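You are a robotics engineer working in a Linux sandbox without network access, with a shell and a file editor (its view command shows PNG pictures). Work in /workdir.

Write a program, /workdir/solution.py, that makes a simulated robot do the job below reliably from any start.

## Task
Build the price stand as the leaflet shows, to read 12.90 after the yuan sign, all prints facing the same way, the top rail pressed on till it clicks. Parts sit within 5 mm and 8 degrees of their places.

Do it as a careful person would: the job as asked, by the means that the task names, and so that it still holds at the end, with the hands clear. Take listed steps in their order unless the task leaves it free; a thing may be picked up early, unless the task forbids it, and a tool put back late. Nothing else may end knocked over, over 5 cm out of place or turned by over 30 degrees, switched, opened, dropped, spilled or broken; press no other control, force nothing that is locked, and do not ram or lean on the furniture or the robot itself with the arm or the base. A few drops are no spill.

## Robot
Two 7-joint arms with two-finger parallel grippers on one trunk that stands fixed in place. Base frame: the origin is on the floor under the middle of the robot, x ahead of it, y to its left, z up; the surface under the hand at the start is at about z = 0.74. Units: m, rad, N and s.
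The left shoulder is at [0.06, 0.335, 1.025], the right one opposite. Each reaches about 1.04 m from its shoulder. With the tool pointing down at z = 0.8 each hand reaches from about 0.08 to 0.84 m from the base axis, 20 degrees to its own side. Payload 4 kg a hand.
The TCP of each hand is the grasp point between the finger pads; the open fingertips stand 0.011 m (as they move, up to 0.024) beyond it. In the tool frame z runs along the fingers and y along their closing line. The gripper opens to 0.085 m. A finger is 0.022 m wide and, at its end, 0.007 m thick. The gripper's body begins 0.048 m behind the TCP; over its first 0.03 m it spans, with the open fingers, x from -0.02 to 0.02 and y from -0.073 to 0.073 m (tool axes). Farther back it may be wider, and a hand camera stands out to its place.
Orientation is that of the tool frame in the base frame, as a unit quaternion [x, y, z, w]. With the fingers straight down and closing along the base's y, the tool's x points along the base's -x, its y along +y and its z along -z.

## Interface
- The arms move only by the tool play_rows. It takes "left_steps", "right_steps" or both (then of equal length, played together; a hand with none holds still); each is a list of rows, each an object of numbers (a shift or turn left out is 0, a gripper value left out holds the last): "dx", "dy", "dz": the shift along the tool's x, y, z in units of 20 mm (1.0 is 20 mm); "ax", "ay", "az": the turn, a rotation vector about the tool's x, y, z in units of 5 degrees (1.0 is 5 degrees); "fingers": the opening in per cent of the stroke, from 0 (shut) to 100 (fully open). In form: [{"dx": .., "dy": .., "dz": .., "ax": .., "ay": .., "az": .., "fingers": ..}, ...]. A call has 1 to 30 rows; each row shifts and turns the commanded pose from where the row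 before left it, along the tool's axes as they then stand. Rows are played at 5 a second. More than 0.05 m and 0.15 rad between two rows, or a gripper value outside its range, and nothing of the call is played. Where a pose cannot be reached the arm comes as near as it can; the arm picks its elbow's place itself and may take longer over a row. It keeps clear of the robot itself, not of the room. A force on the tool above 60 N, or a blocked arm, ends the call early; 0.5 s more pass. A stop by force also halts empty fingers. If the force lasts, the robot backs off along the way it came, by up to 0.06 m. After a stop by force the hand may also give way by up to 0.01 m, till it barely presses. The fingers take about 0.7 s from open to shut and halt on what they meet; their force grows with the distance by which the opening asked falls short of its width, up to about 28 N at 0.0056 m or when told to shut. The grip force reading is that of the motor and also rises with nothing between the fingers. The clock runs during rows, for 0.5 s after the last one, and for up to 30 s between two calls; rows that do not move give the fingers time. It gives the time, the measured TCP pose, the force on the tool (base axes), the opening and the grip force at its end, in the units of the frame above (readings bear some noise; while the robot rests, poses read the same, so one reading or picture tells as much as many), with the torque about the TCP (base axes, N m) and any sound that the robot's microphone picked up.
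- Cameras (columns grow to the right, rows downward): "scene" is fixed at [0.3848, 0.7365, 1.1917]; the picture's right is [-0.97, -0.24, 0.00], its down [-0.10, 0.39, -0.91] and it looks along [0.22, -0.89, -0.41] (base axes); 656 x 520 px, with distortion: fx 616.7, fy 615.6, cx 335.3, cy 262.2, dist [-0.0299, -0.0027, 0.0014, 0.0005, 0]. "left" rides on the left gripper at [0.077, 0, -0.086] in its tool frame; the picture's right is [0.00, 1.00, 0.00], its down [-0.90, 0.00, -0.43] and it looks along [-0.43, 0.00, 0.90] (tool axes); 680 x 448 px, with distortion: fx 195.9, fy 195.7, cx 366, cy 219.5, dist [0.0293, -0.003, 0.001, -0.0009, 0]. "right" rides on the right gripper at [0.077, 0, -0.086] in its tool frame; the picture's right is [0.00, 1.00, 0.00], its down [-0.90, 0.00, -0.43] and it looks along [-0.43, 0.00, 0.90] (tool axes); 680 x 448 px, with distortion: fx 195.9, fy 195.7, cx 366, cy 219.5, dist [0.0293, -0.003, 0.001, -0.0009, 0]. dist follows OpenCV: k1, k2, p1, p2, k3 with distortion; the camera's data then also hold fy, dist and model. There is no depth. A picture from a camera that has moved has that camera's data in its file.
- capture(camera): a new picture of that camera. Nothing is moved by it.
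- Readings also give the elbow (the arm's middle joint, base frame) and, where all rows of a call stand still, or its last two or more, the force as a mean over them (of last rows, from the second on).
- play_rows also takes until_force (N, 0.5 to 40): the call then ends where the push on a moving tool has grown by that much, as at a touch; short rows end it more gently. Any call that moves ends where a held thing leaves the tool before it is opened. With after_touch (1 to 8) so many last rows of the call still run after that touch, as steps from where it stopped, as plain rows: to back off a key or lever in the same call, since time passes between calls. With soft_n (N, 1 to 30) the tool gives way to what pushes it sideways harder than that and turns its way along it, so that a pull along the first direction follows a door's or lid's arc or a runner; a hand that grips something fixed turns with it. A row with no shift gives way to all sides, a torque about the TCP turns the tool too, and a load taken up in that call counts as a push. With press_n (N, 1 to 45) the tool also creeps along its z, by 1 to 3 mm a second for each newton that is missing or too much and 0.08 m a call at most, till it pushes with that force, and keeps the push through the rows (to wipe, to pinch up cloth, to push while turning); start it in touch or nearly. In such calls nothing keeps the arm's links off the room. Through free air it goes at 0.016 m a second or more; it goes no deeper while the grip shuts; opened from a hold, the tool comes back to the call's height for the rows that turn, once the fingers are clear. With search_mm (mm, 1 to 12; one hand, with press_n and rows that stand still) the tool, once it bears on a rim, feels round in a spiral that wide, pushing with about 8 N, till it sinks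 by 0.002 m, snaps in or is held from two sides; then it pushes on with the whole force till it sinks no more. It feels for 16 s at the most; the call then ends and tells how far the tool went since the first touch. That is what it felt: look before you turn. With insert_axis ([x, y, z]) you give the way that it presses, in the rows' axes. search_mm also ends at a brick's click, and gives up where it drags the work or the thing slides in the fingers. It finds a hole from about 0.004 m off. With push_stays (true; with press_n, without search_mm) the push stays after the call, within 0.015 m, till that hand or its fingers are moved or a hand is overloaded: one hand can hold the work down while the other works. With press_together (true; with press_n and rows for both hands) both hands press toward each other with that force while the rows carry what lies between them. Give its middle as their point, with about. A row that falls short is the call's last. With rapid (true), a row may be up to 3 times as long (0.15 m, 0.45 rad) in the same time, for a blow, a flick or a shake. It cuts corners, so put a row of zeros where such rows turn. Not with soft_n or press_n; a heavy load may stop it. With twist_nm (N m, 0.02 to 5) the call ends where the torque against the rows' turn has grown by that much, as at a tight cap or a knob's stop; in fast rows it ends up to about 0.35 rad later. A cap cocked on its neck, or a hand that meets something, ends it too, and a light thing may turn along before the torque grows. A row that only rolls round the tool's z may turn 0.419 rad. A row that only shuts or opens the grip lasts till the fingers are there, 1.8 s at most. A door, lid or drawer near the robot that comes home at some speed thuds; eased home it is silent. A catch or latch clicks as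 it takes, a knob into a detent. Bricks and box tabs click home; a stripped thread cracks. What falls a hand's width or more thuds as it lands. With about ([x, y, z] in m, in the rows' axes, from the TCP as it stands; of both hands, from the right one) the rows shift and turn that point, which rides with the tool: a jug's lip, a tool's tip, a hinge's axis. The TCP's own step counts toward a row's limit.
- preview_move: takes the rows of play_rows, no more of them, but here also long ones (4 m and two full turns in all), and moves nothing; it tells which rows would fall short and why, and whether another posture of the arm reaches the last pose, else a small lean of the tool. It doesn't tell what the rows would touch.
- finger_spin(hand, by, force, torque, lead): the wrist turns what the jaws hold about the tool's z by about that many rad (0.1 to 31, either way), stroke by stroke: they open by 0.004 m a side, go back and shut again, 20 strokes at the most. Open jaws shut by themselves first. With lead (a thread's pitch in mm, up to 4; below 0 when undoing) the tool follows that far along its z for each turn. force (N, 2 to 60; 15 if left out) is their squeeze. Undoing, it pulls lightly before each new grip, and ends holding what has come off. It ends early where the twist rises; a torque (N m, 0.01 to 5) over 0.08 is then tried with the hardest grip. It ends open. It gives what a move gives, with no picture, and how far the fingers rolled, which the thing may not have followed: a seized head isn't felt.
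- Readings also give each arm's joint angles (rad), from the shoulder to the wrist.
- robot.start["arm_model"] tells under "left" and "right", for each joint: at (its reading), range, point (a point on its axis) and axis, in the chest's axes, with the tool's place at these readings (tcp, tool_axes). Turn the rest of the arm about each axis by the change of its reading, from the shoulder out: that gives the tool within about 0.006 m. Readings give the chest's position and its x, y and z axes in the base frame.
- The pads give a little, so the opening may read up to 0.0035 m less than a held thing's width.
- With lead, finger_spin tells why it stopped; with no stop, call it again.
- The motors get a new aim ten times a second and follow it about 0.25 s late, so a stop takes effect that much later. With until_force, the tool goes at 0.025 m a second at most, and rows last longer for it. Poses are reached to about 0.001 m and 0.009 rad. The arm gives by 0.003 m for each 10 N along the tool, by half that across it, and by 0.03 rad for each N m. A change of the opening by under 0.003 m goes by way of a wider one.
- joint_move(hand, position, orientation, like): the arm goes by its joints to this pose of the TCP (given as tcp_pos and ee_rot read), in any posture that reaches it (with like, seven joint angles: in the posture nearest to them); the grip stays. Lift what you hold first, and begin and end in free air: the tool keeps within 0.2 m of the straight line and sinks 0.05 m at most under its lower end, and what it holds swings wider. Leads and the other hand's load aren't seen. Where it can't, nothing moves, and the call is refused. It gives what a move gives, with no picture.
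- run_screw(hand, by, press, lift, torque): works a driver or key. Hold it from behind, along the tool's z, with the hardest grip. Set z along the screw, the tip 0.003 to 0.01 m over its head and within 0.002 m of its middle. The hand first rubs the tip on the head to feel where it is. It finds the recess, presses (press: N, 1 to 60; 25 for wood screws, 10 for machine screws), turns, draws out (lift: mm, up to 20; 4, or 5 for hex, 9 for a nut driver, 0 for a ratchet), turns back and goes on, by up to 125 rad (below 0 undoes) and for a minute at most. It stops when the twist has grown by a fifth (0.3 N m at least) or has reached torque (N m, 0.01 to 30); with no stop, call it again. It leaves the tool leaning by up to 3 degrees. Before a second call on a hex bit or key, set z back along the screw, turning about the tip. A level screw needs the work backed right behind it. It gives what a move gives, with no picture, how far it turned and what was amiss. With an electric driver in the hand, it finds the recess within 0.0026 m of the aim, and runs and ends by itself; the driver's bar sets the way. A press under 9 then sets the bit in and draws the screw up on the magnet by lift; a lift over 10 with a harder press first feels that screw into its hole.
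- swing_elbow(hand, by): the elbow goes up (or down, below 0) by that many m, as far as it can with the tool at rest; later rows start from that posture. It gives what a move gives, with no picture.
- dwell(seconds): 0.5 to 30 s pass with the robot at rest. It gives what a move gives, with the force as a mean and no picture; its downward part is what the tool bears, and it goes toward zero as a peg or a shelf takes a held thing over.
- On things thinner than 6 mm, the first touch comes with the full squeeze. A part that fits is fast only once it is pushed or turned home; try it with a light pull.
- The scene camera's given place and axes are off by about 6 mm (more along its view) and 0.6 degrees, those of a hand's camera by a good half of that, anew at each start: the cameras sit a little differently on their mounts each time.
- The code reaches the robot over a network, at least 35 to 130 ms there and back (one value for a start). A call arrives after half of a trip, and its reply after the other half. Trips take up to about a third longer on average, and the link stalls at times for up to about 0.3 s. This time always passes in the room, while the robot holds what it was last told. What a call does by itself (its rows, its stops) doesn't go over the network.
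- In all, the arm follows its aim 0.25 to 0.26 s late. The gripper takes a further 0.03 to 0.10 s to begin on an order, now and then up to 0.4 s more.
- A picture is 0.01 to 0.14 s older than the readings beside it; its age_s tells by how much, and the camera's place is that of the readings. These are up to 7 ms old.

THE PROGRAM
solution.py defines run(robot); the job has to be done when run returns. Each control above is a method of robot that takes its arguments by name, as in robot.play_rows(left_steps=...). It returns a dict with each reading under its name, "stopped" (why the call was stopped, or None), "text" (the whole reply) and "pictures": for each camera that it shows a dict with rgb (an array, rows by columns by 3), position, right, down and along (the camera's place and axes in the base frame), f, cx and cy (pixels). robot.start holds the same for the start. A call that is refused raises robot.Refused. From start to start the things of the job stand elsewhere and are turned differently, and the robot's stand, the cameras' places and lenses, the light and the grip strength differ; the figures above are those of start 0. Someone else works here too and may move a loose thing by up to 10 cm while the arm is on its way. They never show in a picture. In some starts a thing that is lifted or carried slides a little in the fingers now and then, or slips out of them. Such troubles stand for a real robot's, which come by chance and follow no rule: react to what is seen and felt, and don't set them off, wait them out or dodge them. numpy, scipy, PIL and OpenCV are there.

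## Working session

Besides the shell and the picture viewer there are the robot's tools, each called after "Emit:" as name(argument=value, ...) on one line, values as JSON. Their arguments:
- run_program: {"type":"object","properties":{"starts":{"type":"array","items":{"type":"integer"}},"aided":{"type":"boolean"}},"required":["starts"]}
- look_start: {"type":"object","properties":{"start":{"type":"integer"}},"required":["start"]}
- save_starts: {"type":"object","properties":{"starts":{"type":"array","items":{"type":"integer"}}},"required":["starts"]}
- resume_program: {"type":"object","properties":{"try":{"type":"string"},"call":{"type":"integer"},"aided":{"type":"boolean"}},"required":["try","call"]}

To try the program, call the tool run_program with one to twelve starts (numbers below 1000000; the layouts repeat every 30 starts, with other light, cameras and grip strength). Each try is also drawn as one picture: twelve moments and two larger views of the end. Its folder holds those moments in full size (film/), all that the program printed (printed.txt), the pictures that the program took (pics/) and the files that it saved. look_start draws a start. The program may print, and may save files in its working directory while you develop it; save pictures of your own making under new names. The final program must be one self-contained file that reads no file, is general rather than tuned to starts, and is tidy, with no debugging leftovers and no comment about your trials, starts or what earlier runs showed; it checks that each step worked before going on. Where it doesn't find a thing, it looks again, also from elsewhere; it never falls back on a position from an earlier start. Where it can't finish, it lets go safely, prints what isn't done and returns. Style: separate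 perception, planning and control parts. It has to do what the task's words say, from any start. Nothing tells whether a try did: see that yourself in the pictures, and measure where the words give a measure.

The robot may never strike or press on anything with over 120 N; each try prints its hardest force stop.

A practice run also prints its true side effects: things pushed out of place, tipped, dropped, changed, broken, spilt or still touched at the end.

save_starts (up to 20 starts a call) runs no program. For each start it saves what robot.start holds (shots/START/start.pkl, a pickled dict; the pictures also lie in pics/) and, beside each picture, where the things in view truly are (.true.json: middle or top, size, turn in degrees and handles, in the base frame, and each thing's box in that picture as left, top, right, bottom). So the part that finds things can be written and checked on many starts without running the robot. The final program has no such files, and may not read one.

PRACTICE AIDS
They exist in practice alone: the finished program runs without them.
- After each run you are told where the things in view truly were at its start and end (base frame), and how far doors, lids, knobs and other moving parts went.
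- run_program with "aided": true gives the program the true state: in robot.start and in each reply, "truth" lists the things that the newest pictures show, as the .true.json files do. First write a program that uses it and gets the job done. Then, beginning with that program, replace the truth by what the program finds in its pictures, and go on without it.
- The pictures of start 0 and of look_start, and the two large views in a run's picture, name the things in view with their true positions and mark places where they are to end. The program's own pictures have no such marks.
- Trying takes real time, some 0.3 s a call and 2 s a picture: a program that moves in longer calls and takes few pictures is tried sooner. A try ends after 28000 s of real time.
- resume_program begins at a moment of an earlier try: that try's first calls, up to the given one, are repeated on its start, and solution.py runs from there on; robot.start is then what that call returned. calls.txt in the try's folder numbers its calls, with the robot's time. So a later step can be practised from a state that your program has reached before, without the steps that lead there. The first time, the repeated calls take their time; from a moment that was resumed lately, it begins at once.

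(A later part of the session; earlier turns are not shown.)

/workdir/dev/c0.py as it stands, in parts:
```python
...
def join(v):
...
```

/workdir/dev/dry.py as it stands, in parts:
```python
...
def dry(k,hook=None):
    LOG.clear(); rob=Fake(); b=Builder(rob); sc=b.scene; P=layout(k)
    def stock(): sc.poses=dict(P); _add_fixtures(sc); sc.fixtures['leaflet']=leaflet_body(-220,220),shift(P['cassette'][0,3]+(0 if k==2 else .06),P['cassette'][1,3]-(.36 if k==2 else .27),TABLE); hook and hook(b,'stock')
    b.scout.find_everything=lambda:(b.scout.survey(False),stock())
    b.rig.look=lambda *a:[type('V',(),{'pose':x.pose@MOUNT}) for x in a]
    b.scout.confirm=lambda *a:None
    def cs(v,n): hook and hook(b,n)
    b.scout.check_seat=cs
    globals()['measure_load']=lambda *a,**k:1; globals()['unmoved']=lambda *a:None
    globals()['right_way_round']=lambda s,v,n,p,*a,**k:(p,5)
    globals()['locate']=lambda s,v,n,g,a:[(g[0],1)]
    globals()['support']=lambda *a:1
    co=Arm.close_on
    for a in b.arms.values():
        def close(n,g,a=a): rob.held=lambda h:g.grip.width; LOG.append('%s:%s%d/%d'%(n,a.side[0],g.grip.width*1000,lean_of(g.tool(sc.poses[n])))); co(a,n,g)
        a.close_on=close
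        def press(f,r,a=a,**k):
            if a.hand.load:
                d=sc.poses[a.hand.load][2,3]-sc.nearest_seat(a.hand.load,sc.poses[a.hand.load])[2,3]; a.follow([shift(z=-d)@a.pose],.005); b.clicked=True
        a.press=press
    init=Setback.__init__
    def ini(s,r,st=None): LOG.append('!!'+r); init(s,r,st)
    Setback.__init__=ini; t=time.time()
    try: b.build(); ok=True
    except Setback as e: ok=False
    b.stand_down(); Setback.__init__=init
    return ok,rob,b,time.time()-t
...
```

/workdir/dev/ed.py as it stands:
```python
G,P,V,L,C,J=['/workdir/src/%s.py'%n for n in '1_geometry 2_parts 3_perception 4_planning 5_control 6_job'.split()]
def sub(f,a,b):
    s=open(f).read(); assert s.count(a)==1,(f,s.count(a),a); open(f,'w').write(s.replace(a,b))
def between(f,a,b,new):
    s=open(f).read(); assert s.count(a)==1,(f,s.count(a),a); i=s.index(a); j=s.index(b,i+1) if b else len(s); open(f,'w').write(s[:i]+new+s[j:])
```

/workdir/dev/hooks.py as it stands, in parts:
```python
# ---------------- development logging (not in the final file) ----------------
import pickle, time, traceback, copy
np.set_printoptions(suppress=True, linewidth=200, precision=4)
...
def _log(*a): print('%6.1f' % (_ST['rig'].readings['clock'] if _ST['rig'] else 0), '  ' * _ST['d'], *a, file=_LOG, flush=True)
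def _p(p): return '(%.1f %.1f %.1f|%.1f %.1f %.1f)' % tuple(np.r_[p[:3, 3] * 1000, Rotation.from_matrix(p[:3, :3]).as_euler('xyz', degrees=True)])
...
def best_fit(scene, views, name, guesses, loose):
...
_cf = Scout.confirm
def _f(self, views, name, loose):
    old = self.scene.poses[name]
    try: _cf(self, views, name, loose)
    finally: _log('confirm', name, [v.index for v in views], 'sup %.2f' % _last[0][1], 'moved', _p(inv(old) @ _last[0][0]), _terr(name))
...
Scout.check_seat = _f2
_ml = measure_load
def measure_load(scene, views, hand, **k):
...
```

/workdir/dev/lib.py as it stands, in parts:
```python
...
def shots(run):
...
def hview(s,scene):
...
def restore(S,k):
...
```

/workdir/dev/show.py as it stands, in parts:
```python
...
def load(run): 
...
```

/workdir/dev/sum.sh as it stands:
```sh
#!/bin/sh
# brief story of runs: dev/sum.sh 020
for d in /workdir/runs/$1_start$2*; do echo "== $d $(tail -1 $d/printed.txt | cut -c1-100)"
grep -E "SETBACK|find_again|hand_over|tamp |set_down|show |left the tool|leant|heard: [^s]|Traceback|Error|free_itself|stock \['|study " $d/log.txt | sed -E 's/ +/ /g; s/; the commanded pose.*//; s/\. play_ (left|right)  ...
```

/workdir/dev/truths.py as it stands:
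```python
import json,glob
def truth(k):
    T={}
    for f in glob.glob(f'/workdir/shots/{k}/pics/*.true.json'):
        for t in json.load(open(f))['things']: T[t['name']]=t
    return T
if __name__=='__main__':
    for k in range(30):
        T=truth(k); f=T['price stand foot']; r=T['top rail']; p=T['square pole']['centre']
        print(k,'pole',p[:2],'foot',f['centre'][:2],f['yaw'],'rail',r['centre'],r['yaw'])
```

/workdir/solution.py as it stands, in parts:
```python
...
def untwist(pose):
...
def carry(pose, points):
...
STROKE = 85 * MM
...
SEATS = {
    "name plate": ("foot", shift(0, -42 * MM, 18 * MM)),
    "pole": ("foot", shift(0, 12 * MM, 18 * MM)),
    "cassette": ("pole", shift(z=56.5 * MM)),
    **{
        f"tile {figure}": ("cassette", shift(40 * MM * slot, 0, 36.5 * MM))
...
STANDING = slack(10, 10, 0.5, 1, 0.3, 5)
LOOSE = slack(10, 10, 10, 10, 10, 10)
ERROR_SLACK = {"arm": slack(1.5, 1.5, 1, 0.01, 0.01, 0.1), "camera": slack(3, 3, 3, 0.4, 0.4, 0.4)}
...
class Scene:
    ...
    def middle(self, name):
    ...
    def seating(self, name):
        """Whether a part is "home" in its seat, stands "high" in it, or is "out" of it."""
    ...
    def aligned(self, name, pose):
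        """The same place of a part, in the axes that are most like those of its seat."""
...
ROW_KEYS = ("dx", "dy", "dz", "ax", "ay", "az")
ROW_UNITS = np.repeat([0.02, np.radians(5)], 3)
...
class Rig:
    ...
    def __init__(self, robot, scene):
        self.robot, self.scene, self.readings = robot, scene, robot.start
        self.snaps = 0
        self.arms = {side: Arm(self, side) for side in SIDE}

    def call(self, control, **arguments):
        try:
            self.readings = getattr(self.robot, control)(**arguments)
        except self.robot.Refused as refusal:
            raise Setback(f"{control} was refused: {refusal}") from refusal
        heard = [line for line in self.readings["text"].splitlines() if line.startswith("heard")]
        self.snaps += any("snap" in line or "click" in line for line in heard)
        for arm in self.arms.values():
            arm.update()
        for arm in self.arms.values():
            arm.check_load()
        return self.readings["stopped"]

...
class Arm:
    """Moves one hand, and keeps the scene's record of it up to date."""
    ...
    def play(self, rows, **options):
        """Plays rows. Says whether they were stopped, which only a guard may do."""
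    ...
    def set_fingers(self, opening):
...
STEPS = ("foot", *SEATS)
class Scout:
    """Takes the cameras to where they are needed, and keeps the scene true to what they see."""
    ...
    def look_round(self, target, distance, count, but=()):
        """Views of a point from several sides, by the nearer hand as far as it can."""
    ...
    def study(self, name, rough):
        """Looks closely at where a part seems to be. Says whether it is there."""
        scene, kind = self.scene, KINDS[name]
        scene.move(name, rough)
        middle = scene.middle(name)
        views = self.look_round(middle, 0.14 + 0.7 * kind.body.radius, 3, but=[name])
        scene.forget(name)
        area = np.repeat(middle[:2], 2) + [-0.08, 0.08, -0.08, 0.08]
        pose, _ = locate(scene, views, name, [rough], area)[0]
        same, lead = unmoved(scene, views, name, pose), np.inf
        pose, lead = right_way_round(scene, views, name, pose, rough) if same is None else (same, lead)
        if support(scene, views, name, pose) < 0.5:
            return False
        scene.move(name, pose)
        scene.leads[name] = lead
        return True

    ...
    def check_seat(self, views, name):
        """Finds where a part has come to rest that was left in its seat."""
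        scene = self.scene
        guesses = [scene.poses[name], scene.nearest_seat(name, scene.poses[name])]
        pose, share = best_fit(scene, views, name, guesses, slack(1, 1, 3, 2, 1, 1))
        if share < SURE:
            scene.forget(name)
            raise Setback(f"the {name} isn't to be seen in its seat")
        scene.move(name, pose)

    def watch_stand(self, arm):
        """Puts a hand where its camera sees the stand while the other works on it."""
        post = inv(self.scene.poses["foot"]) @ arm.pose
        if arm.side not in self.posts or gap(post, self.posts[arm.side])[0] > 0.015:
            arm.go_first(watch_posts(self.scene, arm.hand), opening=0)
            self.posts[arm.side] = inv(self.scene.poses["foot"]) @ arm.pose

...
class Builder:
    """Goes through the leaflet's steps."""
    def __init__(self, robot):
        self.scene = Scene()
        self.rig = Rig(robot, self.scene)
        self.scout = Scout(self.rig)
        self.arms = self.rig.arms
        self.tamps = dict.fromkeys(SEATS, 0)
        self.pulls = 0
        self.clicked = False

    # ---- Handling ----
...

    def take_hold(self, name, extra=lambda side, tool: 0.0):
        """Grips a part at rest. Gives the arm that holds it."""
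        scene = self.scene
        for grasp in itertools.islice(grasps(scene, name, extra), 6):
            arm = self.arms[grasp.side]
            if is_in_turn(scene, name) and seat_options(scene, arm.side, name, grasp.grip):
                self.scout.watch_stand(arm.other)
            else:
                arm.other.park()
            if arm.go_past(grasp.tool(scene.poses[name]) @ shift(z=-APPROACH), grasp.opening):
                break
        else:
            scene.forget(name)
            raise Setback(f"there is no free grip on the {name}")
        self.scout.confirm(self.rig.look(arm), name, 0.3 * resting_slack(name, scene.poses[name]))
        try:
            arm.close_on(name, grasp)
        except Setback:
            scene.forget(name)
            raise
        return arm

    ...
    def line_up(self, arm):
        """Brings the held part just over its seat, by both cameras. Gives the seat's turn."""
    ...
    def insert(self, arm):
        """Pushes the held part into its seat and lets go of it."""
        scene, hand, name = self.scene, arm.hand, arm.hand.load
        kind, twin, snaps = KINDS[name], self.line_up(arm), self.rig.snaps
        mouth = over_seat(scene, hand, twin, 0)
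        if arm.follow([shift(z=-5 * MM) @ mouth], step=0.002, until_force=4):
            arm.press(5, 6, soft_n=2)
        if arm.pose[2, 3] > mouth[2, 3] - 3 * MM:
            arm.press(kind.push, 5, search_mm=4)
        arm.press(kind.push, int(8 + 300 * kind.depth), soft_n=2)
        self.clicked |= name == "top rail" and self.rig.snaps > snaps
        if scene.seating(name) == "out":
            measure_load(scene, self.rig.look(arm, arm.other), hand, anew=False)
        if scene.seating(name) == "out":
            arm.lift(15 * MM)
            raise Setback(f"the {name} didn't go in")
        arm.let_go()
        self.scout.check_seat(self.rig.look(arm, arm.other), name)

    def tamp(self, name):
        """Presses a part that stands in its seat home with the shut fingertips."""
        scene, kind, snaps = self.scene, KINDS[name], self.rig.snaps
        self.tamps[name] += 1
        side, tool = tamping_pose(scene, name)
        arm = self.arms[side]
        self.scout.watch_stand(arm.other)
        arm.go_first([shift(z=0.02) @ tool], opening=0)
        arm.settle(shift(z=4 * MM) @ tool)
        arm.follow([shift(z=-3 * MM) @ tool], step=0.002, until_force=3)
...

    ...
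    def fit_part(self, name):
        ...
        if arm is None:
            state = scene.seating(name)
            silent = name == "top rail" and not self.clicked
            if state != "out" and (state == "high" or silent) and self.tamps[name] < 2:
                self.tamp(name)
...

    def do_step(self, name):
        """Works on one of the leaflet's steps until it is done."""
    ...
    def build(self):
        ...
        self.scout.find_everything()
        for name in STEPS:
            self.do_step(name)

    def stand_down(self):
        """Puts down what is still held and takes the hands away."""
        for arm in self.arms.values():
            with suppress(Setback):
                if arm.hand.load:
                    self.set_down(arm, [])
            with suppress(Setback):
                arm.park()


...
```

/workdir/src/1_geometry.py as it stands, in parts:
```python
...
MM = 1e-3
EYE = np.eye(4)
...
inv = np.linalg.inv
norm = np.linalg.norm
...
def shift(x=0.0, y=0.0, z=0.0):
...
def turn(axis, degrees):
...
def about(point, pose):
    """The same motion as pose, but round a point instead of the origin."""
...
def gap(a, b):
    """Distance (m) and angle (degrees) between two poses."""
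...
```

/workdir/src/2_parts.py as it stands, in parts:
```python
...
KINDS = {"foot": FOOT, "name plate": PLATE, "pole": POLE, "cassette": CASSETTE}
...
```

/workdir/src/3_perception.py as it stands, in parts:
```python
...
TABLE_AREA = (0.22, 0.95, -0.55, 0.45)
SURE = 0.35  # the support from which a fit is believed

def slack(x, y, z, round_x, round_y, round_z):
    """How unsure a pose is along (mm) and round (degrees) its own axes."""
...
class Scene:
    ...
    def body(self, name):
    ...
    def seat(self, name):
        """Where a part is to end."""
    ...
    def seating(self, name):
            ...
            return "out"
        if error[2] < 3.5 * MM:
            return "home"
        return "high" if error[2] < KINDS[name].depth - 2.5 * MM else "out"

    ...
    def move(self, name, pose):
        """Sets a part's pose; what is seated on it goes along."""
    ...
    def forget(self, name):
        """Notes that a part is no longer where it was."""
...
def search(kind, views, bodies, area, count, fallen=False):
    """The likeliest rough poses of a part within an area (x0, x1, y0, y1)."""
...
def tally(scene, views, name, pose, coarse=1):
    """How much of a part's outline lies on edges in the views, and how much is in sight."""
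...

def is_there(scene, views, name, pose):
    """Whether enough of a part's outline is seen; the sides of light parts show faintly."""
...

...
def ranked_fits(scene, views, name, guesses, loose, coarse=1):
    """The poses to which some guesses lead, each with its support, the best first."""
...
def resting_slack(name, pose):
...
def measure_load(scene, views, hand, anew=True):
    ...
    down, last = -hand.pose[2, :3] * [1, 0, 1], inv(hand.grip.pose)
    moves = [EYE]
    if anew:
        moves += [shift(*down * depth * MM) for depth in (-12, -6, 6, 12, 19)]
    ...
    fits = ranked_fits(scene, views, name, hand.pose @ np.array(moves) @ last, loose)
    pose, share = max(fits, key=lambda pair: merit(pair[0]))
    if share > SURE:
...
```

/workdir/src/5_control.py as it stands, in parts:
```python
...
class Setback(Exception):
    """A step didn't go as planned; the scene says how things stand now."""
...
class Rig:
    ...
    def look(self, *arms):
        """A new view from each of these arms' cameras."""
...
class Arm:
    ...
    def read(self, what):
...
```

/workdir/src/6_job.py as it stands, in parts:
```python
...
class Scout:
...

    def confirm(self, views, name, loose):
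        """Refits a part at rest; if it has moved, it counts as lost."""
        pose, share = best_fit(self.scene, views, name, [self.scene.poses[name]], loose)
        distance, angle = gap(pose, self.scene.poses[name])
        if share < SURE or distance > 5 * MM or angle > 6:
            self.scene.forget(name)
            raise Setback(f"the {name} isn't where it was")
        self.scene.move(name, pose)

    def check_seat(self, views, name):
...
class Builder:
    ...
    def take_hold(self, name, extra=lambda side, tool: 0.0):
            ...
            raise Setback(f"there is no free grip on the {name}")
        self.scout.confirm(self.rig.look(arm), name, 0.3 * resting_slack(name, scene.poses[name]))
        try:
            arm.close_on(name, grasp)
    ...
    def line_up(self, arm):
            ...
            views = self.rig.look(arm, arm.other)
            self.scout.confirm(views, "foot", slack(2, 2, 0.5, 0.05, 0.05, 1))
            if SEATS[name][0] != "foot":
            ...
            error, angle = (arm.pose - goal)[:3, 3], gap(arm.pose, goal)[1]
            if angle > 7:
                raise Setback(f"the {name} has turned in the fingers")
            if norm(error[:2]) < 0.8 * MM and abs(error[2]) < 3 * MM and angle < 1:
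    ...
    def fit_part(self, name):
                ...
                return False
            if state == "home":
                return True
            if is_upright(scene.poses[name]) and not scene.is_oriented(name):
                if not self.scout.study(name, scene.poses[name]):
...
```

```bash
cd /workdir && cat > /tmp/e3.py <<'E'
exec(open('/workdir/dev/ed.py').read())
sub(V,'''def is_there(''','''def surplus(scene, views, name, pose, coarse=1):
    """By how much the outline that lies on edges outweighs that which doesn't."""
    hit, total = tally(scene, views, name, pose, coarse)
    return hit - total / 2


def slid(scene, views, name, pose):
    """A loose part's pose, shifted along one of its sides if its ends then fit clearly better."""
    if name not in LOOSE_PARTS:
        return pose
    steps = itertools.product(LOOSE_PARTS[name], np.arange(-0.11, 0.11, 0.005))
    poses = [pose @ shift(*axis * step) for axis, step in steps if abs(step) > 6 * MM]
    rated = [surplus(scene, views, name, other, 2) for other in poses]
    better = max(rated) > max(surplus(scene, views, name, pose, 2), 0) + 3
    return poses[np.argmax(rated)] if better else pose


def is_there(''')
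sub(V,'''SURE = 0.35''','''LOOSE_PARTS = {"foot": (X, Y), "top rail": (X,)}  # and the ways in which a slide shows least
SURE = 0.35''')
between(V,'    moves = [EYE]\n','    pose, share = max(fits','''    moves, expected = [EYE], hand.pose @ last
    if anew:
        moves += [shift(*down * depth * MM) for depth in (-12, -6, 6, 12, 19)]
        moves += [about(15 * MM * Z, turn("y", angle)) for angle in (-30, -18, -8, 8, 18, 30)]
        last = inv(hand.pose) @ slid(scene, views, name, expected)

    def merit(pose):
        distance, angle = gap(pose, expected)
        return surplus(scene, views, name, pose) - min(distance / (2 * MM), 3) - min(angle / 2, 4)

    fits = ranked_fits(scene, views, name, hand.pose @ np.array(moves) @ last, loose)
''')
sub(V,'''        if error[2] < 3.5 * MM:
            return "home"
''','''        tilt = abs(pose[2, 0] - self.seat(name)[2, 0]) * KINDS[name].body.high[0]
        if error[2] < 3.5 * MM and error[2] + tilt < 4.5 * MM:
            return "home"
''')
sub(J,'''        pose, share = best_fit(self.scene, views, name, [self.scene.poses[name]], loose)
        distance, angle = gap(pose, self.scene.poses[name])
        if share < SURE or distance > 5 * MM or angle > 6:
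            self.scene.forget(name)
            raise Setback(f"the {name} isn't where it was")
        self.scene.move(name, pose)
''','''        scene, before = self.scene, self.scene.poses[name]
        guess = slid(scene, views, name, before) if anew else before
        pose, share = best_fit(scene, views, name, [guess], loose)
        distance, angle = gap(pose, before)
        if share < SURE or distance > 5 * MM or angle > 6:
            scene.forget(name)
            raise Setback(f"the {name} isn't where it was")
        scene.move(name, pose)
''')
sub(J,"def confirm(self, views, name, loose):","def confirm(self, views, name, loose, anew=False):")
sub(J,'''        self.scout.confirm(self.rig.look(arm), name, 0.3 * resting_slack(name, scene.poses[name]))
''','''        loose = 0.3 * resting_slack(name, scene.poses[name])
        self.scout.confirm(self.rig.look(arm), name, loose, anew=True)
''')
sub(J,'''"foot", slack(2, 2, 0.5, 0.05, 0.05, 1))''','''"foot", slack(2, 2, 0.5, 0.05, 0.05, 1), anew=attempt == 0)''')
sub(J,'''            if angle > 7:
                raise Setback(f"the {name} has turned in the fingers")''','''            if angle > 7 or norm(error[:2]) > 15 * MM:
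                raise Setback(f"the {name} has shifted in the fingers")''')
sub(J,'''            if state == "home":
                return True
''','''            if state == "home" or (name == "top rail" and self.clicked):
                return True
''')
H='/workdir/dev/hooks.py'
s=open(H).read()
s=s.replace("def _f(self, views, name, loose):","def _f(self, views, name, loose, **k):").replace("_cf(self, views, name, loose)","_cf(self, views, name, loose, **k)")
s=s.replace("import pickle, time","import warnings; warnings.simplefilter('ignore', UserWarning)\nimport pickle, time")
open(H,'w').write(s)
sub('/workdir/dev/dry.py','b.scout.confirm=lambda *a:None','b.scout.confirm=lambda *a,**k:None')
E
python3 /tmp/e3.py; cat > dev/t26.py <<'E'
# slid(): false alarms and detection
exec(open('/workdir/dev/lib.py').read())
import re
for st in map(int,sys.argv[1:]):
  S=shots(st); out=[]
  L=[l for l in open(sorted(glob.glob(f'/workdir/runs/*_start{st}/log.txt'))[-1]) if re.search(r'(confirm foot|confirm top rail|load top rail)',l)]
  for l in L[:4]+L[4::4]:
    ks=eval(re.search(r'\[[\d, ]+\]',l).group()); n='foot' if 'foot' in l else 'top rail'
    sc=restore(S,ks[0]); V=[hview(S[k],sc) for k in ks]; p=sc.poses[n]; t=time.time()
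    r=[(inv(p)@slid(sc,V,n,p@shift(*d)))[:2,3]*1000 for d in ((0,0),(.018,0),(-.07,0))+(((0,.04),) if n=='foot' else ())]
    out.append('%s%d:'%(n[0],ks[0])+'/'.join('%.0f'%norm(x) for x in r))
  print(st,*out,'%.1fs'%((time.time()-t)/len(r)))
E
OMP_NUM_THREADS=1 python3 dev/t26.py 303 300 302 312
```

```text
303 t10:0/2/0 f11:0/2/0/0 f16:0/2/0/0 f18:0/2/0/0 f23:0/2/0/0 f37:0/3/0/0 f48:0/3/0/0 f73:0/3/0/0 t86:75/72/70 t89:75/72/70 f96:0/3/0/0 t103:75/77/70 f112:0/3/0/0 t120:75/77/70 t123:75/78/35 f132:0/2/0/0 t136:80/78/70 t140:75/78/70 f146:0/2/0/0 t150:75/78/70 t154:75/73/70 f161:0/3/0/0 1.0s
300 f10:0/2/0/0 f15:0/2/0/0 f17:0/2/0/0 f19:0/2/0/0 f24:0/2/0/0 f35:0/2/0/0 f49:0/2/0/0 f60:0/2/0/0 f71:0/2/0/0 t84:0/2/0 t87:0/2/0 t94:0/2/0 0.5s
302 t20:0/2/0 t27:0/2/0 f28:0/2/0/0 f33:0/3/0/0 f35:0/2/0/0 f46:0/2/0/0 f73:0/2/0/0 f84:0/3/0/0 f95:0/3/0/0 f106:0/3/0/0 t119:0/2/0 t122:0/2/0 t129:0/2/0 0.5s
312 f10:0/3/0/0 f15:0/7/0/0 f17:0/2/0/0 f19:0/2/0/0 f21:0/2/0/0 f32:0/2/0/0 f46:0/2/0/0 f60:0/2/0/0 f74:0/2/0/0 f83:0/3/0/0 f87:0/2/0/0 f94:0/2/0/0 f98:0/2/0/0 1.3s
```

```bash
cd /workdir && cat > /tmp/e4.py <<'E'
exec(open('/workdir/dev/ed.py').read())
sub(C,"        self.snaps = 0\n","        self.heard_click = False\n")
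sub(C,"self.snaps += any(","self.heard_click |= any(")
sub(J,"        self.clicked = False\n","")
sub(J,"kind, twin, snaps = KINDS[name], self.line_up(arm), self.rig.snaps","kind, twin = KINDS[name], self.line_up(arm)")
sub(J,'''        self.clicked |= name == "top rail" and self.rig.snaps > snaps
        if scene.seating(name) == "out":
            measure_load(scene, self.rig.look(arm, arm.other), hand, anew=False)
        if scene.seating(name) == "out":
''','''        if scene.seating(name) == "out":
            measure_load(scene, self.rig.look(arm, arm.other), hand, anew=False)
        if scene.seating(name) == "out" and not self.is_latched(name):
''')
sub(J,"scene, kind, snaps = self.scene, KINDS[name], self.rig.snaps","scene, kind = self.scene, KINDS[name]")
sub(J,'''        self.clicked |= name == "top rail" and self.rig.snaps > snaps
''','')
sub(J,'''    def take_hold(''','''    def is_latched(self, name):
        return name == "top rail" and self.rig.heard_click

    def take_hold(''')
sub(J,'''not self.clicked
''','''not self.is_latched(name)
''')
sub(J,'''(name == "top rail" and self.clicked)''','self.is_latched(name)')
sub(J,'''        for name in STEPS:
            self.do_step(name)
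''','''        for name in STEPS:
            self.rig.heard_click &= "top rail" in self.scene.seated
            self.do_step(name)
        for name in self.scout.inspect():
            self.scene.seated.remove(name)
            if name not in ("name plate", "star"):
                raise Setback(f"the {name} has left its seat")
            self.scene.forget(name)
            self.do_step(name)
        if not self.is_latched("top rail"):
            raise Setback("the top rail wasn't heard to click")
''')
sub(J,'''    def watch_stand(''','''    def inspect(self):
        """Looks round the finished stand. Gives the parts that are seen not to be in place."""
        scene, amiss = self.scene, []
        views = self.look_round(scene.middle("cassette"), 0.25, 3, but=KINDS)
        for name in STEPS:
            loose = resting_slack(name, EYE) if name == "foot" else SEATED
            scene.move(name, best_fit(scene, views, name, [scene.poses[name]], loose)[0])
            hit, total = tally(scene, views, name, scene.poses[name])
            if hit < SURE * total - 4 or (name in SEATS and scene.seating(name) == "out"):
                amiss.append(name)
        return amiss

    def watch_stand(''')
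sub(J,"guesses, slack(1, 1, 3, 2, 1, 1))","guesses, SEATED)")
sub(V,"LOOSE = slack(","SEATED = slack(1, 1, 3, 2, 1, 1)\nLOOSE = slack(")
sub('/workdir/dev/dry.py','b.clicked=True','b.rig.heard_click=True')
sub('/workdir/dev/dry.py','    def cs(v,n)','    b.scout.inspect=lambda:b.scout.look_round(sc.middle("cassette"),.25,3,KINDS) and []\n    def cs(v,n)')
H='/workdir/dev/hooks.py'
sub(H,"_ml = measure_load",'''_in = Scout.inspect
def _i(self):
    r = _in(self); sc = self.scene
    _log('inspect', r, len(_SHOTS), *['%s %s' % (n[-4:], (carry(inv(sc.seat(n)), sc.aligned(n, sc.poses[n])[:3, 3]) * 1000).round(0)) for n in SEATS]); return r
Scout.inspect = _i
_ml = measure_load''')
E
python3 /tmp/e4.py; cat dev/build.sh; cat > dev/drop.py <<'E'

# ---------------- development only: lets go of parts in transit, to exercise the recovery ----------------
_DROPS = {n: 1 for n in SEATS}; _D = {'rng': None, 'on': False}
_lu = Builder.line_up
def _lu2(self, arm):
    if _D['rng'] is None: _D['rng'] = np.random.default_rng(int(abs(self.rig.robot.start['left_wrist_force'][0]) * 10 + self.rig.robot.start['pictures']['left']['rgb'][::7, ::7].sum()))
    self.scout.watch_stand(arm.other); _D['on'] = arm if _DROPS[arm.hand.load] else False
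    try: return _lu(self, arm)
    finally: _D['on'] = False
Builder.line_up = _lu2
_fo = Arm.follow
def _fo2(self, poses, *a, **k):
    if _D['on'] is self and len(poses) > 2:
        _D['on'] = False; n = self.hand.load; _DROPS[n] -= 1; cut = _D['rng'].integers(1, len(poses)); _log('DROP', n, cut, len(poses), _p(poses[cut]))
        _fo(self, poses[:cut], *a, **k)
        st = untwist(inv(self.pose) @ poses[cut]) / ROW_UNITS / 3; row = dict(zip(ROW_KEYS, st.tolist()))
        w = self.hand.grip.width; self.hand.load = None; self.scene.forget(n)
        self.play([{**row, 'fingers': min(100, 100 * (w + .012) / STROKE)}, row, row]); self.set_fingers(0)
        raise Setback(f'the {n} left the fingers')
    return _fo(self, poses, *a, **k)
Arm.follow = _fo2
E
sh dev/build.sh dev/drop.py; tail -5 solution.py; OMP_NUM_THREADS=1 python3 dev/dry.py 0 2 9
```

```text
#!/bin/sh
# dev/build.sh [final] [extra files]
cd /workdir
if [ "$1" = final ]; then cat src/[1-6]_*.py > solution.py; else cat src/[1-6]_*.py dev/hooks.py "$@" > solution.py; fi
python3 -m py_compile solution.py && rm -rf __pycache__
        w = self.hand.grip.width; self.hand.load = None; self.scene.forget(n)
        self.play([{**row, 'fingers': min(100, 100 * (w + .012) / STROKE)}, row, row]); self.set_fingers(0)
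        raise Setback(f'the {n} left the fingers')
    return _fo(self, poses, *a, **k)
Arm.follow = _fo2
0 True clock 315 cpu 17 elbow-wall 0.30 foot:r28/15 cassette:l3/0 top rail:l20/0
2 True clock 353 cpu 19 elbow-wall 0.13 top rail:l20/0 foot:l28/0 cassette:l50/15 tile 1:r5/20 top rail:l20/0
9 True clock 293 cpu 13 elbow-wall 0.21 cassette:l3/0 top rail:l20/0
```

Emit:
run_program(starts=[331,335,338,344], aided=true)

```text
start 331: the program ran to its end; ended at 635 s after 359 calls; force stops 0; side effects: none; picture: runs/021_start331/film.png
truly, at the start (base frame, m): price stand foot middle [0.625, 0.008, 0.766], turned -11.0 degrees; square pole middle [0.555, 0.17, 0.788], turned -90.0 degrees; figure cassette middle [0.74, 0.26, 0.796], turned -90.0 degrees; yuan sign tile middle [0.55, -0.26, 0.777], turned -90.0 degrees; figure one tile middle [0.7, -0.14, 0.777], turned -90.0 degrees; figure two tile middle [0.625, -0.2, 0.777], turned -90.0 degrees; figure nine tile middle [0.55, -0.14, 0.777], turned -90.0 degrees; figure nought tile middle [0.625, -0.14, 0.777], turned -90.0 degrees; sale star middle [0.701, -0.245, 0.784], turned -90.0 degrees; name plate middle [0.555, 0.29, 0.764], turned -90.0 degrees; top rail middle [0.633, 0.303, 0.758], turned -73.0 degrees; figure five tile middle [0.55, -0.2, 0.777], turned -90.0 degrees; figure seven tile middle [0.625, -0.26, 0.777], turned -90.0 degrees; cup price ticket middle [0.645, 0.46, 0.767], turned -180.0 degrees; shelf divider middle [0.665, 0.505, 0.791], turned 0.0 degrees; shelf divider middle [0.665, 0.55, 0.791], turned 0.0 degrees
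truly, at the end (base frame, m): price stand foot middle [0.452, 0.012, 0.766], turned -10.0 degrees; square pole middle [0.454, 0.024, 0.8], turned 80.0 degrees; figure cassette middle [0.76, 0.243, 0.774], turned -85.0 degrees; yuan sign tile middle [0.55, -0.26, 0.777], turned -90.0 degrees; figure one tile middle [0.7, -0.14, 0.777], turned -90.0 degrees; figure two tile middle [0.625, -0.2, 0.777], turned -90.0 degrees; figure nine tile middle [0.55, -0.14, 0.777], turned -90.0 degrees; figure nought tile middle [0.625, -0.14, 0.777], turned -90.0 degrees; sale star middle [0.701, -0.245, 0.784], turned -90.0 degrees; name plate middle [0.444, -0.029, 0.776], turned -10.0 degrees; top rail middle [0.633, 0.303, 0.758], turned -73.0 degrees; figure five tile middle [0.55, -0.2, 0.777], turned -90.0 degrees; figure seven tile middle [0.625, -0.26, 0.777], turned -90.0 degrees; cup price ticket middle [0.645, 0.46, 0.767], turned -180.0 degrees; shelf divider middle [0.665, 0.505, 0.791], turned 0.0 degrees; green paper cup middle [0.555, 0.627, 0.765], turned -105.0 degrees
Stopped (cassette: there is no free grip on the cassette). Not done: cassette, tile yuan, tile 1, tile 2, tile 9, tile 0, top rail, star.

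start 335: the program ran to its end; ended at 483 s after 308 calls; force stops 0; side effects: none; picture: runs/021_start335/film.png
truly, at the start (base frame, m): price stand foot middle [0.576, -0.038, 0.766], turned 97.0 degrees; square pole middle [0.555, 0.12, 0.788], turned -90.0 degrees; figure cassette middle [0.74, 0.21, 0.796], turned -90.0 degrees; yuan sign tile middle [0.55, -0.31, 0.777], turned -90.0 degrees; figure one tile middle [0.7, -0.19, 0.777], turned -90.0 degrees; figure two tile middle [0.625, -0.25, 0.777], turned -90.0 degrees; figure nine tile middle [0.55, -0.19, 0.777], turned -90.0 degrees; figure nought tile middle [0.625, -0.19, 0.777], turned -90.0 degrees; sale star middle [0.701, -0.295, 0.784], turned -90.0 degrees; name plate middle [0.555, 0.24, 0.764], turned -90.0 degrees; top rail middle [0.637, 0.209, 0.758], turned -94.0 degrees; figure five tile middle [0.55, -0.25, 0.777], turned -90.0 degrees; figure seven tile middle [0.625, -0.31, 0.777], turned -90.0 degrees
truly, at the end (base frame, m): price stand foot middle [0.627, -0.012, 0.766], turned 101.0 degrees; square pole middle [0.555, 0.12, 0.788], turned -90.0 degrees; figure cassette middle [0.74, 0.21, 0.796], turned -90.0 degrees; yuan sign tile middle [0.55, -0.31, 0.777], turned -90.0 degrees; figure one tile middle [0.7, -0.19, 0.777], turned -90.0 degrees; figure two tile middle [0.625, -0.25, 0.777], turned -90.0 degrees; figure nine tile middle [0.55, -0.19, 0.777], turned -90.0 degrees; figure nought tile middle [0.625, -0.19, 0.777], turned -90.0 degrees; sale star middle [0.701, -0.295, 0.784], turned -90.0 degrees; name plate middle [0.555, 0.24, 0.764], turned -90.0 degrees; top rail middle [0.637, 0.209, 0.758], turned -94.0 degrees; figure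 five tile middle [0.55, -0.25, 0.777], turned -90.0 degrees; figure seven tile middle [0.625, -0.31, 0.777], turned -90.0 degrees; cup price ticket middle [0.645, 0.41, 0.767], turned -180.0 degrees; green paper cup middle [0.555, 0.577, 0.765], turned -105.0 degrees; shelf divider middle [0.665, 0.455, 0.791], turned 0.0 degrees
Stopped (foot: the fingers met something on the way to the foot). Not done: foot, name plate, pole, cassette, tile yuan, tile 1, tile 2, tile 9, tile 0, top rail, star.

start 338: the program ran to its end; ended at 978 s after 530 calls; force stops 0; side effects: none; picture: runs/021_start338/film.png
truly, at the start (base frame, m): price stand foot middle [0.525, 0.021, 0.766], turned -74.0 degrees; square pole middle [0.605, 0.17, 0.788], turned -90.0 degrees; figure cassette middle [0.79, 0.26, 0.796], turned -90.0 degrees; yuan sign tile middle [0.6, -0.26, 0.777], turned -90.0 degrees; figure one tile middle [0.75, -0.14, 0.777], turned -90.0 degrees; figure two tile middle [0.675, -0.2, 0.777], turned -90.0 degrees; figure nine tile middle [0.6, -0.14, 0.777], turned -90.0 degrees; figure nought tile middle [0.675, -0.14, 0.777], turned -90.0 degrees; sale star middle [0.751, -0.245, 0.784], turned -90.0 degrees; name plate middle [0.605, 0.29, 0.764], turned -90.0 degrees; top rail middle [0.503, 0.34, 0.752], turned 82.0 degrees; figure five tile middle [0.6, -0.2, 0.777], turned -90.0 degrees; figure seven tile middle [0.675, -0.26, 0.777], turned -90.0 degrees; cup price ticket middle [0.695, 0.46, 0.767], turned -180.0 degrees; shelf divider middle [0.715, 0.505, 0.791], turned 0.0 degrees; shelf divider middle [0.715, 0.55, 0.791], turned 0.0 degrees
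truly, at the end (base frame, m): price stand foot middle [0.465, 0.016, 0.766], turned -74.0 degrees; square pole middle [0.477, 0.02, 0.8], turned 106.0 degrees; figure cassette middle [0.477, 0.02, 0.864], turned -73.0 degrees; yuan sign tile middle [0.559, -0.124, 0.747], turned -90.0 degrees; figure one tile middle [0.75, -0.14, 0.777], turned -90.0 degrees; figure two tile middle [0.675, -0.2, 0.777], turned -90.0 degrees; figure nine tile middle [0.6, -0.14, 0.777], turned -90.0 degrees; figure nought tile middle [0.675, -0.14, 0.777], turned -90.0 degrees; sale star middle [0.751, -0.245, 0.784], turned -90.0 degrees; name plate middle [0.424, 0.004, 0.776], turned -74.0 degrees; top rail middle [0.503, 0.34, 0.752], turned 82.0 degrees; figure five tile middle [0.6, -0.2, 0.777], turned -90.0 degrees; figure seven tile middle [0.675, -0.26, 0.777], turned -90.0 degrees; cup price ticket middle [0.695, 0.46, 0.767], turned -180.0 degrees; green paper cup middle [0.605, 0.627, 0.765], turned -105.0 degrees; shelf divider middle [0.715, 0.505, 0.791], turned 0.0 degrees
Stopped (tile yuan: there is no free grip on the tile yuan). Not done: tile yuan, tile 1, tile 2, tile 9, tile 0, top rail, star.

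start 344: the program ran to its end; ended at 479 s after 271 calls; force stops 0; side effects: none; picture: runs/021_start344/film.png
truly, at the start (base frame, m): price stand foot middle [0.549, -0.03, 0.766], turned -138.0 degrees; square pole middle [0.605, 0.12, 0.788], turned -90.0 degrees; figure cassette middle [0.79, 0.21, 0.796], turned -90.0 degrees; yuan sign tile middle [0.6, -0.31, 0.777], turned -90.0 degrees; figure one tile middle [0.75, -0.19, 0.777], turned -90.0 degrees; figure two tile middle [0.675, -0.25, 0.777], turned -90.0 degrees; figure nine tile middle [0.6, -0.19, 0.777], turned -90.0 degrees; figure nought tile middle [0.675, -0.19, 0.777], turned -90.0 degrees; sale star middle [0.751, -0.295, 0.784], turned -90.0 degrees; name plate middle [0.605, 0.24, 0.764], turned -90.0 degrees; top rail middle [0.717, -0.032, 0.752], turned -71.0 degrees; figure five tile middle [0.6, -0.25, 0.777], turned -90.0 degrees; figure seven tile middle [0.675, -0.31, 0.777], turned -90.0 degrees; cup price ticket middle [0.695, 0.41, 0.767], turned -180.0 degrees; shelf divider middle [0.715, 0.455, 0.791], turned 0.0 degrees; shelf divider middle [0.715, 0.5, 0.791], turned 0.0 degrees
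truly, at the end (base frame, m): price stand foot middle [0.476, -0.023, 0.766], turned -139.0 degrees; square pole middle [0.605, 0.12, 0.788], turned -90.0 degrees; figure cassette middle [0.79, 0.21, 0.796], turned -90.0 degrees; yuan sign tile middle [0.6, -0.31, 0.777], turned -90.0 degrees; figure one tile middle [0.75, -0.19, 0.777], turned -90.0 degrees; figure two tile middle [0.675, -0.25, 0.777], turned -90.0 degrees; figure nine tile middle [0.6, -0.19, 0.777], turned -90.0 degrees; figure nought tile middle [0.675, -0.19, 0.777], turned -90.0 degrees; sale star middle [0.751, -0.295, 0.784], turned -90.0 degrees; name plate middle [0.547, 0.122, 0.742], turned -95.0 degrees; top rail middle [0.717, -0.032, 0.752], turned -71.0 degrees; figure five tile middle [0.6, -0.25, 0.777], turned -90.0 degrees; figure seven tile middle [0.675, -0.31, 0.777], turned -90.0 degrees; green paper cup middle [0.605, 0.577, 0.765], turned -105.0 degrees; cup price ticket middle [0.695, 0.41, 0.767], turned -180.0 degrees; shelf divider middle [0.715, 0.455, 0.791], turned 0.0 degrees
Stopped (name plate: there is no free grip on the name plate). Not done: name plate, pole, cassette, tile yuan, tile 1, tile 2, tile 9, tile 0, top rail, star.
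```

```bash
cd /workdir && sed -i 's/"SETBACK|find/"DROP|SETBACK|find/' dev/sum.sh; sh dev/sum.sh 021 | cut -c1-900;  sed -n '/do_step  foot/,$p' runs/021_start335/log.txt | cut -c1-190 | head -50
```

```text
== /workdir/runs/021_start331 Stopped (cassette: there is no free grip on the cassette). Not done: cassette, tile yuan, tile 1, ti
 102.1 study foot; 130.6 DROP name plate 4 14; 134.3 SETBACK the name plate left the fingers; 135.9 find_again name plate; 146.3 study name plate; 203.4 DROP pole 21 25; 211.1 SETBACK the pole left the fingers; 212.7 find_again pole; 223.6 study pole; 273.1 DROP cassette 1 11; 276.4 SETBACK the cassette left the fingers; 278.0 find_again cassette; 285.9 study cassette; 295.9 SETBACK there is no free grip on the cassette; 301.0 find_again cassette; 312.2 study cassette; 324.0 SETBACK there is no free grip on the cassette; 328.5 find_again cassette; 341.8 study cassette; 353.2 SETBACK there is no free grip on the cassette; 357.7 find_again cassette; 369.5 study cassette; 380.4 SETBACK there is no free grip on the cassette; 384.4 find_again cassette; 395.4 study cassette; 406.8 SETBACK there is no free grip on the cassette; 410.6 find_again cassette; 422.4 study cassette; 432.7 SETBACK ther
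== /workdir/runs/021_start335 Stopped (foot: the fingers met something on the way to the foot). Not done: foot, name plate, pole, 
 79.0 SETBACK the foot isn't where it was; 81.4 find_again foot; 90.0 study foot; 112.8 SETBACK the fingers met something on the way to the foot; 114.3 find_again foot; 123.4 study foot; 142.4 SETBACK the fingers met something on the way to the foot; 143.9 find_again foot; 153.1 study foot; 174.2 SETBACK the fingers met something on the way to the foot; 175.7 find_again foot; 184.9 study foot; 206.0 SETBACK the fingers met something on the way to the foot; 207.5 find_again foot; 216.8 study foot; 237.8 SETBACK the fingers met something on the way to the foot; 239.4 find_again foot; 248.6 study foot; 267.0 SETBACK the fingers met something on the way to the foot; 268.6 find_again foot; 277.8 study foot; 299.9 SETBACK the fingers met something on the way to the foot; 301.4 find_again foot; 310.5 study foot; 328.4 SETBACK the fingers met something on the way to the foot; 329.9 find_again fo
== /workdir/runs/021_start338 Stopped (tile yuan: there is no free grip on the tile yuan). Not done: tile yuan, tile 1, tile 2, ti
 44.6 stock ['tile 1']; 153.6 study foot; 186.6 DROP name plate 9 10; 192.4 SETBACK the name plate left the fingers; 194.0 find_again name plate; 206.3 study name plate; 277.4 DROP pole 4 6; 281.3 SETBACK the pole left the fingers; 282.9 find_again pole; 293.1 study pole; 303.1 study pole; 364.5 study pole; 381.4 SETBACK there is no free grip on the pole; 384.4 find_again pole; 399.3 study pole; 475.9 DROP cassette 1 12; 480.1 SETBACK the cassette left the fingers; 481.7 find_again cassette; 493.2 study cassette; 537.7 SETBACK the cassette didn't go in; 588.0 DROP tile yuan 4 12; 590.9 right ['heard: thud']; 592.1 SETBACK the tile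 yuan left the fingers; 593.7 find_again tile yuan; 604.0 study tile yuan; 618.4 SETBACK there is no free grip on the tile yuan; 622.5 find_again tile yuan; 640.4 study tile yuan; 652.4 SETBACK there is no free grip on the tile yuan; 656.6 find_again tile yuan; 
== /workdir/runs/021_start344 Stopped (name plate: there is no free grip on the name plate). Not done: name plate, pole, cassette,
 89.0 study foot; 114.4 DROP name plate 4 8; 117.9 SETBACK the name plate left the fingers; 119.4 find_again name plate; 130.1 study name plate; 141.9 SETBACK there is no free grip on the name plate; 145.3 find_again name plate; 157.5 study name plate; 168.9 SETBACK there is no free grip on the name plate; 172.9 find_again name plate; 184.1 study name plate; 200.1 SETBACK there is no free grip on the name plate; 203.3 find_again name plate; 214.9 study name plate; 225.9 SETBACK there is no free grip on the name plate; 229.2 find_again name plate; 240.4 study name plate; 251.7 SETBACK there is no free grip on the name plate; 255.8 find_again name plate; 267.4 study name plate; 279.1 SETBACK there is no free grip on the name plate; 283.0 find_again name plate; 294.4 study name plate; 306.0 SETBACK there is no free grip on the name plate; 310.0 find_again name plate; 321.4 study name plate;
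  42.7  do_step  foot
  42.7    take_hold  foot 
  79.0      go right [563. -38. 826.   0.  -0.  97.] j67 [ 60. -97.] ey -0.1131
  79.0      confirm foot [10] sup 0.01 moved (-0.4 0.2 -0.0|0.0 0.0 0.8) 
  79.0      SETBACK the foot isn't where it was
  81.4    find_again  foot
  84.2      go right [435. -81. 908.   0.   0. 120.] j67 [ 56. -81.] ey -0.1829
  86.7      go right [544. 107. 908.   0.   0. 180.] j67 [ 80. -39.] ey -0.0954
  90.0      go right [684. -20. 939.  30.   0. 120.] j67 [ 72. -64.] ey -0.2484
  90.0      study  foot (626.4 -11.7 739.8|0.0 -0.0 -79.2)
  94.0        go right [533. -92. 860.   0.   0. 150.] j67 [ 56. -49.] ey -0.1828
  96.6        go right [ 533.   69.  860.   -0.    0. -150.] j67 [ 68. -12.] ey -0.1273
 100.3        go right [525. -93. 851.  -8. -13. -60.] j67 [46. 60.] ey -0.2331
 100.3        way round foot [14, 15, 16] (626.3 -11.6 739.6|0.1 -0.0 -79.1) lead 0.3 sup 0.79
 100.3    take_hold  foot 
 105.2      go right [ 360. -370. 1000.   -0.   -0.  -90.] j67 [64. 98.] ey -0.3449
 108.8      go left [638.  -9. 826.   0.  -0. 101.] j67 [74. 41.] ey 0.183
 108.8      confirm foot [17] sup 0.85 moved (-1.3 0.2 0.1|-0.0 0.0 0.0) ERR [-0.8  1.7 -0.3] 179.9
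 108.8      close_on left foot grasp(left w28 o48 (0.0 12.0 46.6|180.0 0.0 0.0))
 111.6        . play_ left {'until_force': 5} [638.2  -8.1 815.5] 0.0483 [-0.6, 0.9, 0.1]  []
 112.8        SETBACK the fingers met something on the way to the foot
 114.3    find_again  foot
 117.3      go left [482.  21. 908.   0.  -0.  90.] j67 [63. 40.] ey 0.242
 119.7      go left [671. 130. 908.   0.   0. 150.] j67 [79.  8.] ey 0.2502
 123.4      go left [ 486.   68.  892.  -15.    0. -120.] j67 [ 47. -69.] ey 0.2406
 123.4      study  foot (626.3 -10.4 740.1|0.1 -0.0 -79.2)
 126.7        go left [ 533.   70.  861.   -0.    0. -150.] j67 [ 57. -56.] ey 0.1931
 129.2        go left [533. -91. 861.   0.   0. 150.] j67 [ 70. -16.] ey 0.126
 132.8        go left [525.  71. 852.   8. -13.  60.] j67 [51. 54.] ey 0.2304
 132.8        way round foot [21, 22, 23] (626.4 -10.3 739.8|0.1 -0.0 -79.2) lead 0.7 sup 0.68
 132.8    take_hold  foot 
 136.6      go left [638.  -8. 826.   0.  -0. 101.] j67 [74. 40.] ey 0.1843
 136.6      confirm foot [24] sup 0.86 moved (-0.0 -0.0 0.0|0.0 0.0 0.0) ERR [-0.7  1.8 -0.2] 179.9
 136.6      close_on left foot grasp(left w28 o48 (0.0 12.0 46.6|180.0 0.0 0.0))
 141.2        . play_ left {'until_force': 5} [638.5  -7.9 815.6] 0.0485 [0.1, 0.3, 0.4]  []
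 142.4        SETBACK the fingers met something on the way to the foot
 143.9    find_again  foot
 146.8      go left [482.  21. 908.   0.  -0.  90.] j67 [63. 39.] ey 0.2409
 149.3      go left [671. 130. 908.   0.   0. 150.] j67 [79.  8.] ey 0.2528
 153.1      go left [ 486.   68.  892.  -15.    0. -120.] j67 [ 47. -69.] ey 0.2419
 153.1      study  foot (626.3 -10.4 740.2|0.1 -0.0 -79.3)
 156.2        go left [ 533.   70.  861.   -0.    0. -150.] j67 [ 57. -57.] ey 0.1941
 158.8        go left [533. -91. 861.   0.   0. 150.] j67 [ 71. -17.] ey 0.1302
 162.5        go left [525.  71. 852.   8. -13.  60.] j67 [51. 54.] ey 0.236
 162.5        way round foot [28, 29, 30] (626.0 -10.8 740.2|0.2 -0.0 -79.1) lead 0.7 sup 0.76
 162.5    take_hold  foot 
 166.5      go left [638.  -9. 827.   0.  -0. 101.] j67 [75. 40.] ey 0.1808
 166.5      confirm foot [31] sup 0.86 moved (-0.9 0.4 -0.0|0.0 0.0 -0.0) ERR [-0.9  2.1  0.1] 179.9
 166.5      close_on left foot grasp(left w28 o48 (0.0 12.0 46.6|180.0 0.0 0.0))
 173.0        . play_ left {'until_force': 5} [638.   -8.3 815.7] 0.0484 [-0.3, 0.7, 0.2]  []
```

```bash
cd /workdir && cat > dev/ends.py <<'E'
# the end pictures and the last close views of some runs
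import sys,glob,cv2,numpy as np,pickle
ims=[]
for r in sys.argv[1:]:
    d=sorted(glob.glob(f'/workdir/runs/*_start{r}'))[-1]
    f=cv2.imread(d+'/film.png')[600:,60:580]; S=pickle.load(open(d+'/shots.pkl','rb'))
    row=[f]+[cv2.resize(s['picture']['rgb'][:360,100:600,::-1],(556,400)) for s in S[-2:]]
    ims.append(np.hstack(row))
cv2.imwrite('/workdir/v/a.png',np.vstack(ims))
E
python3 dev/ends.py 331 338 344
```

```text
(no output)
```

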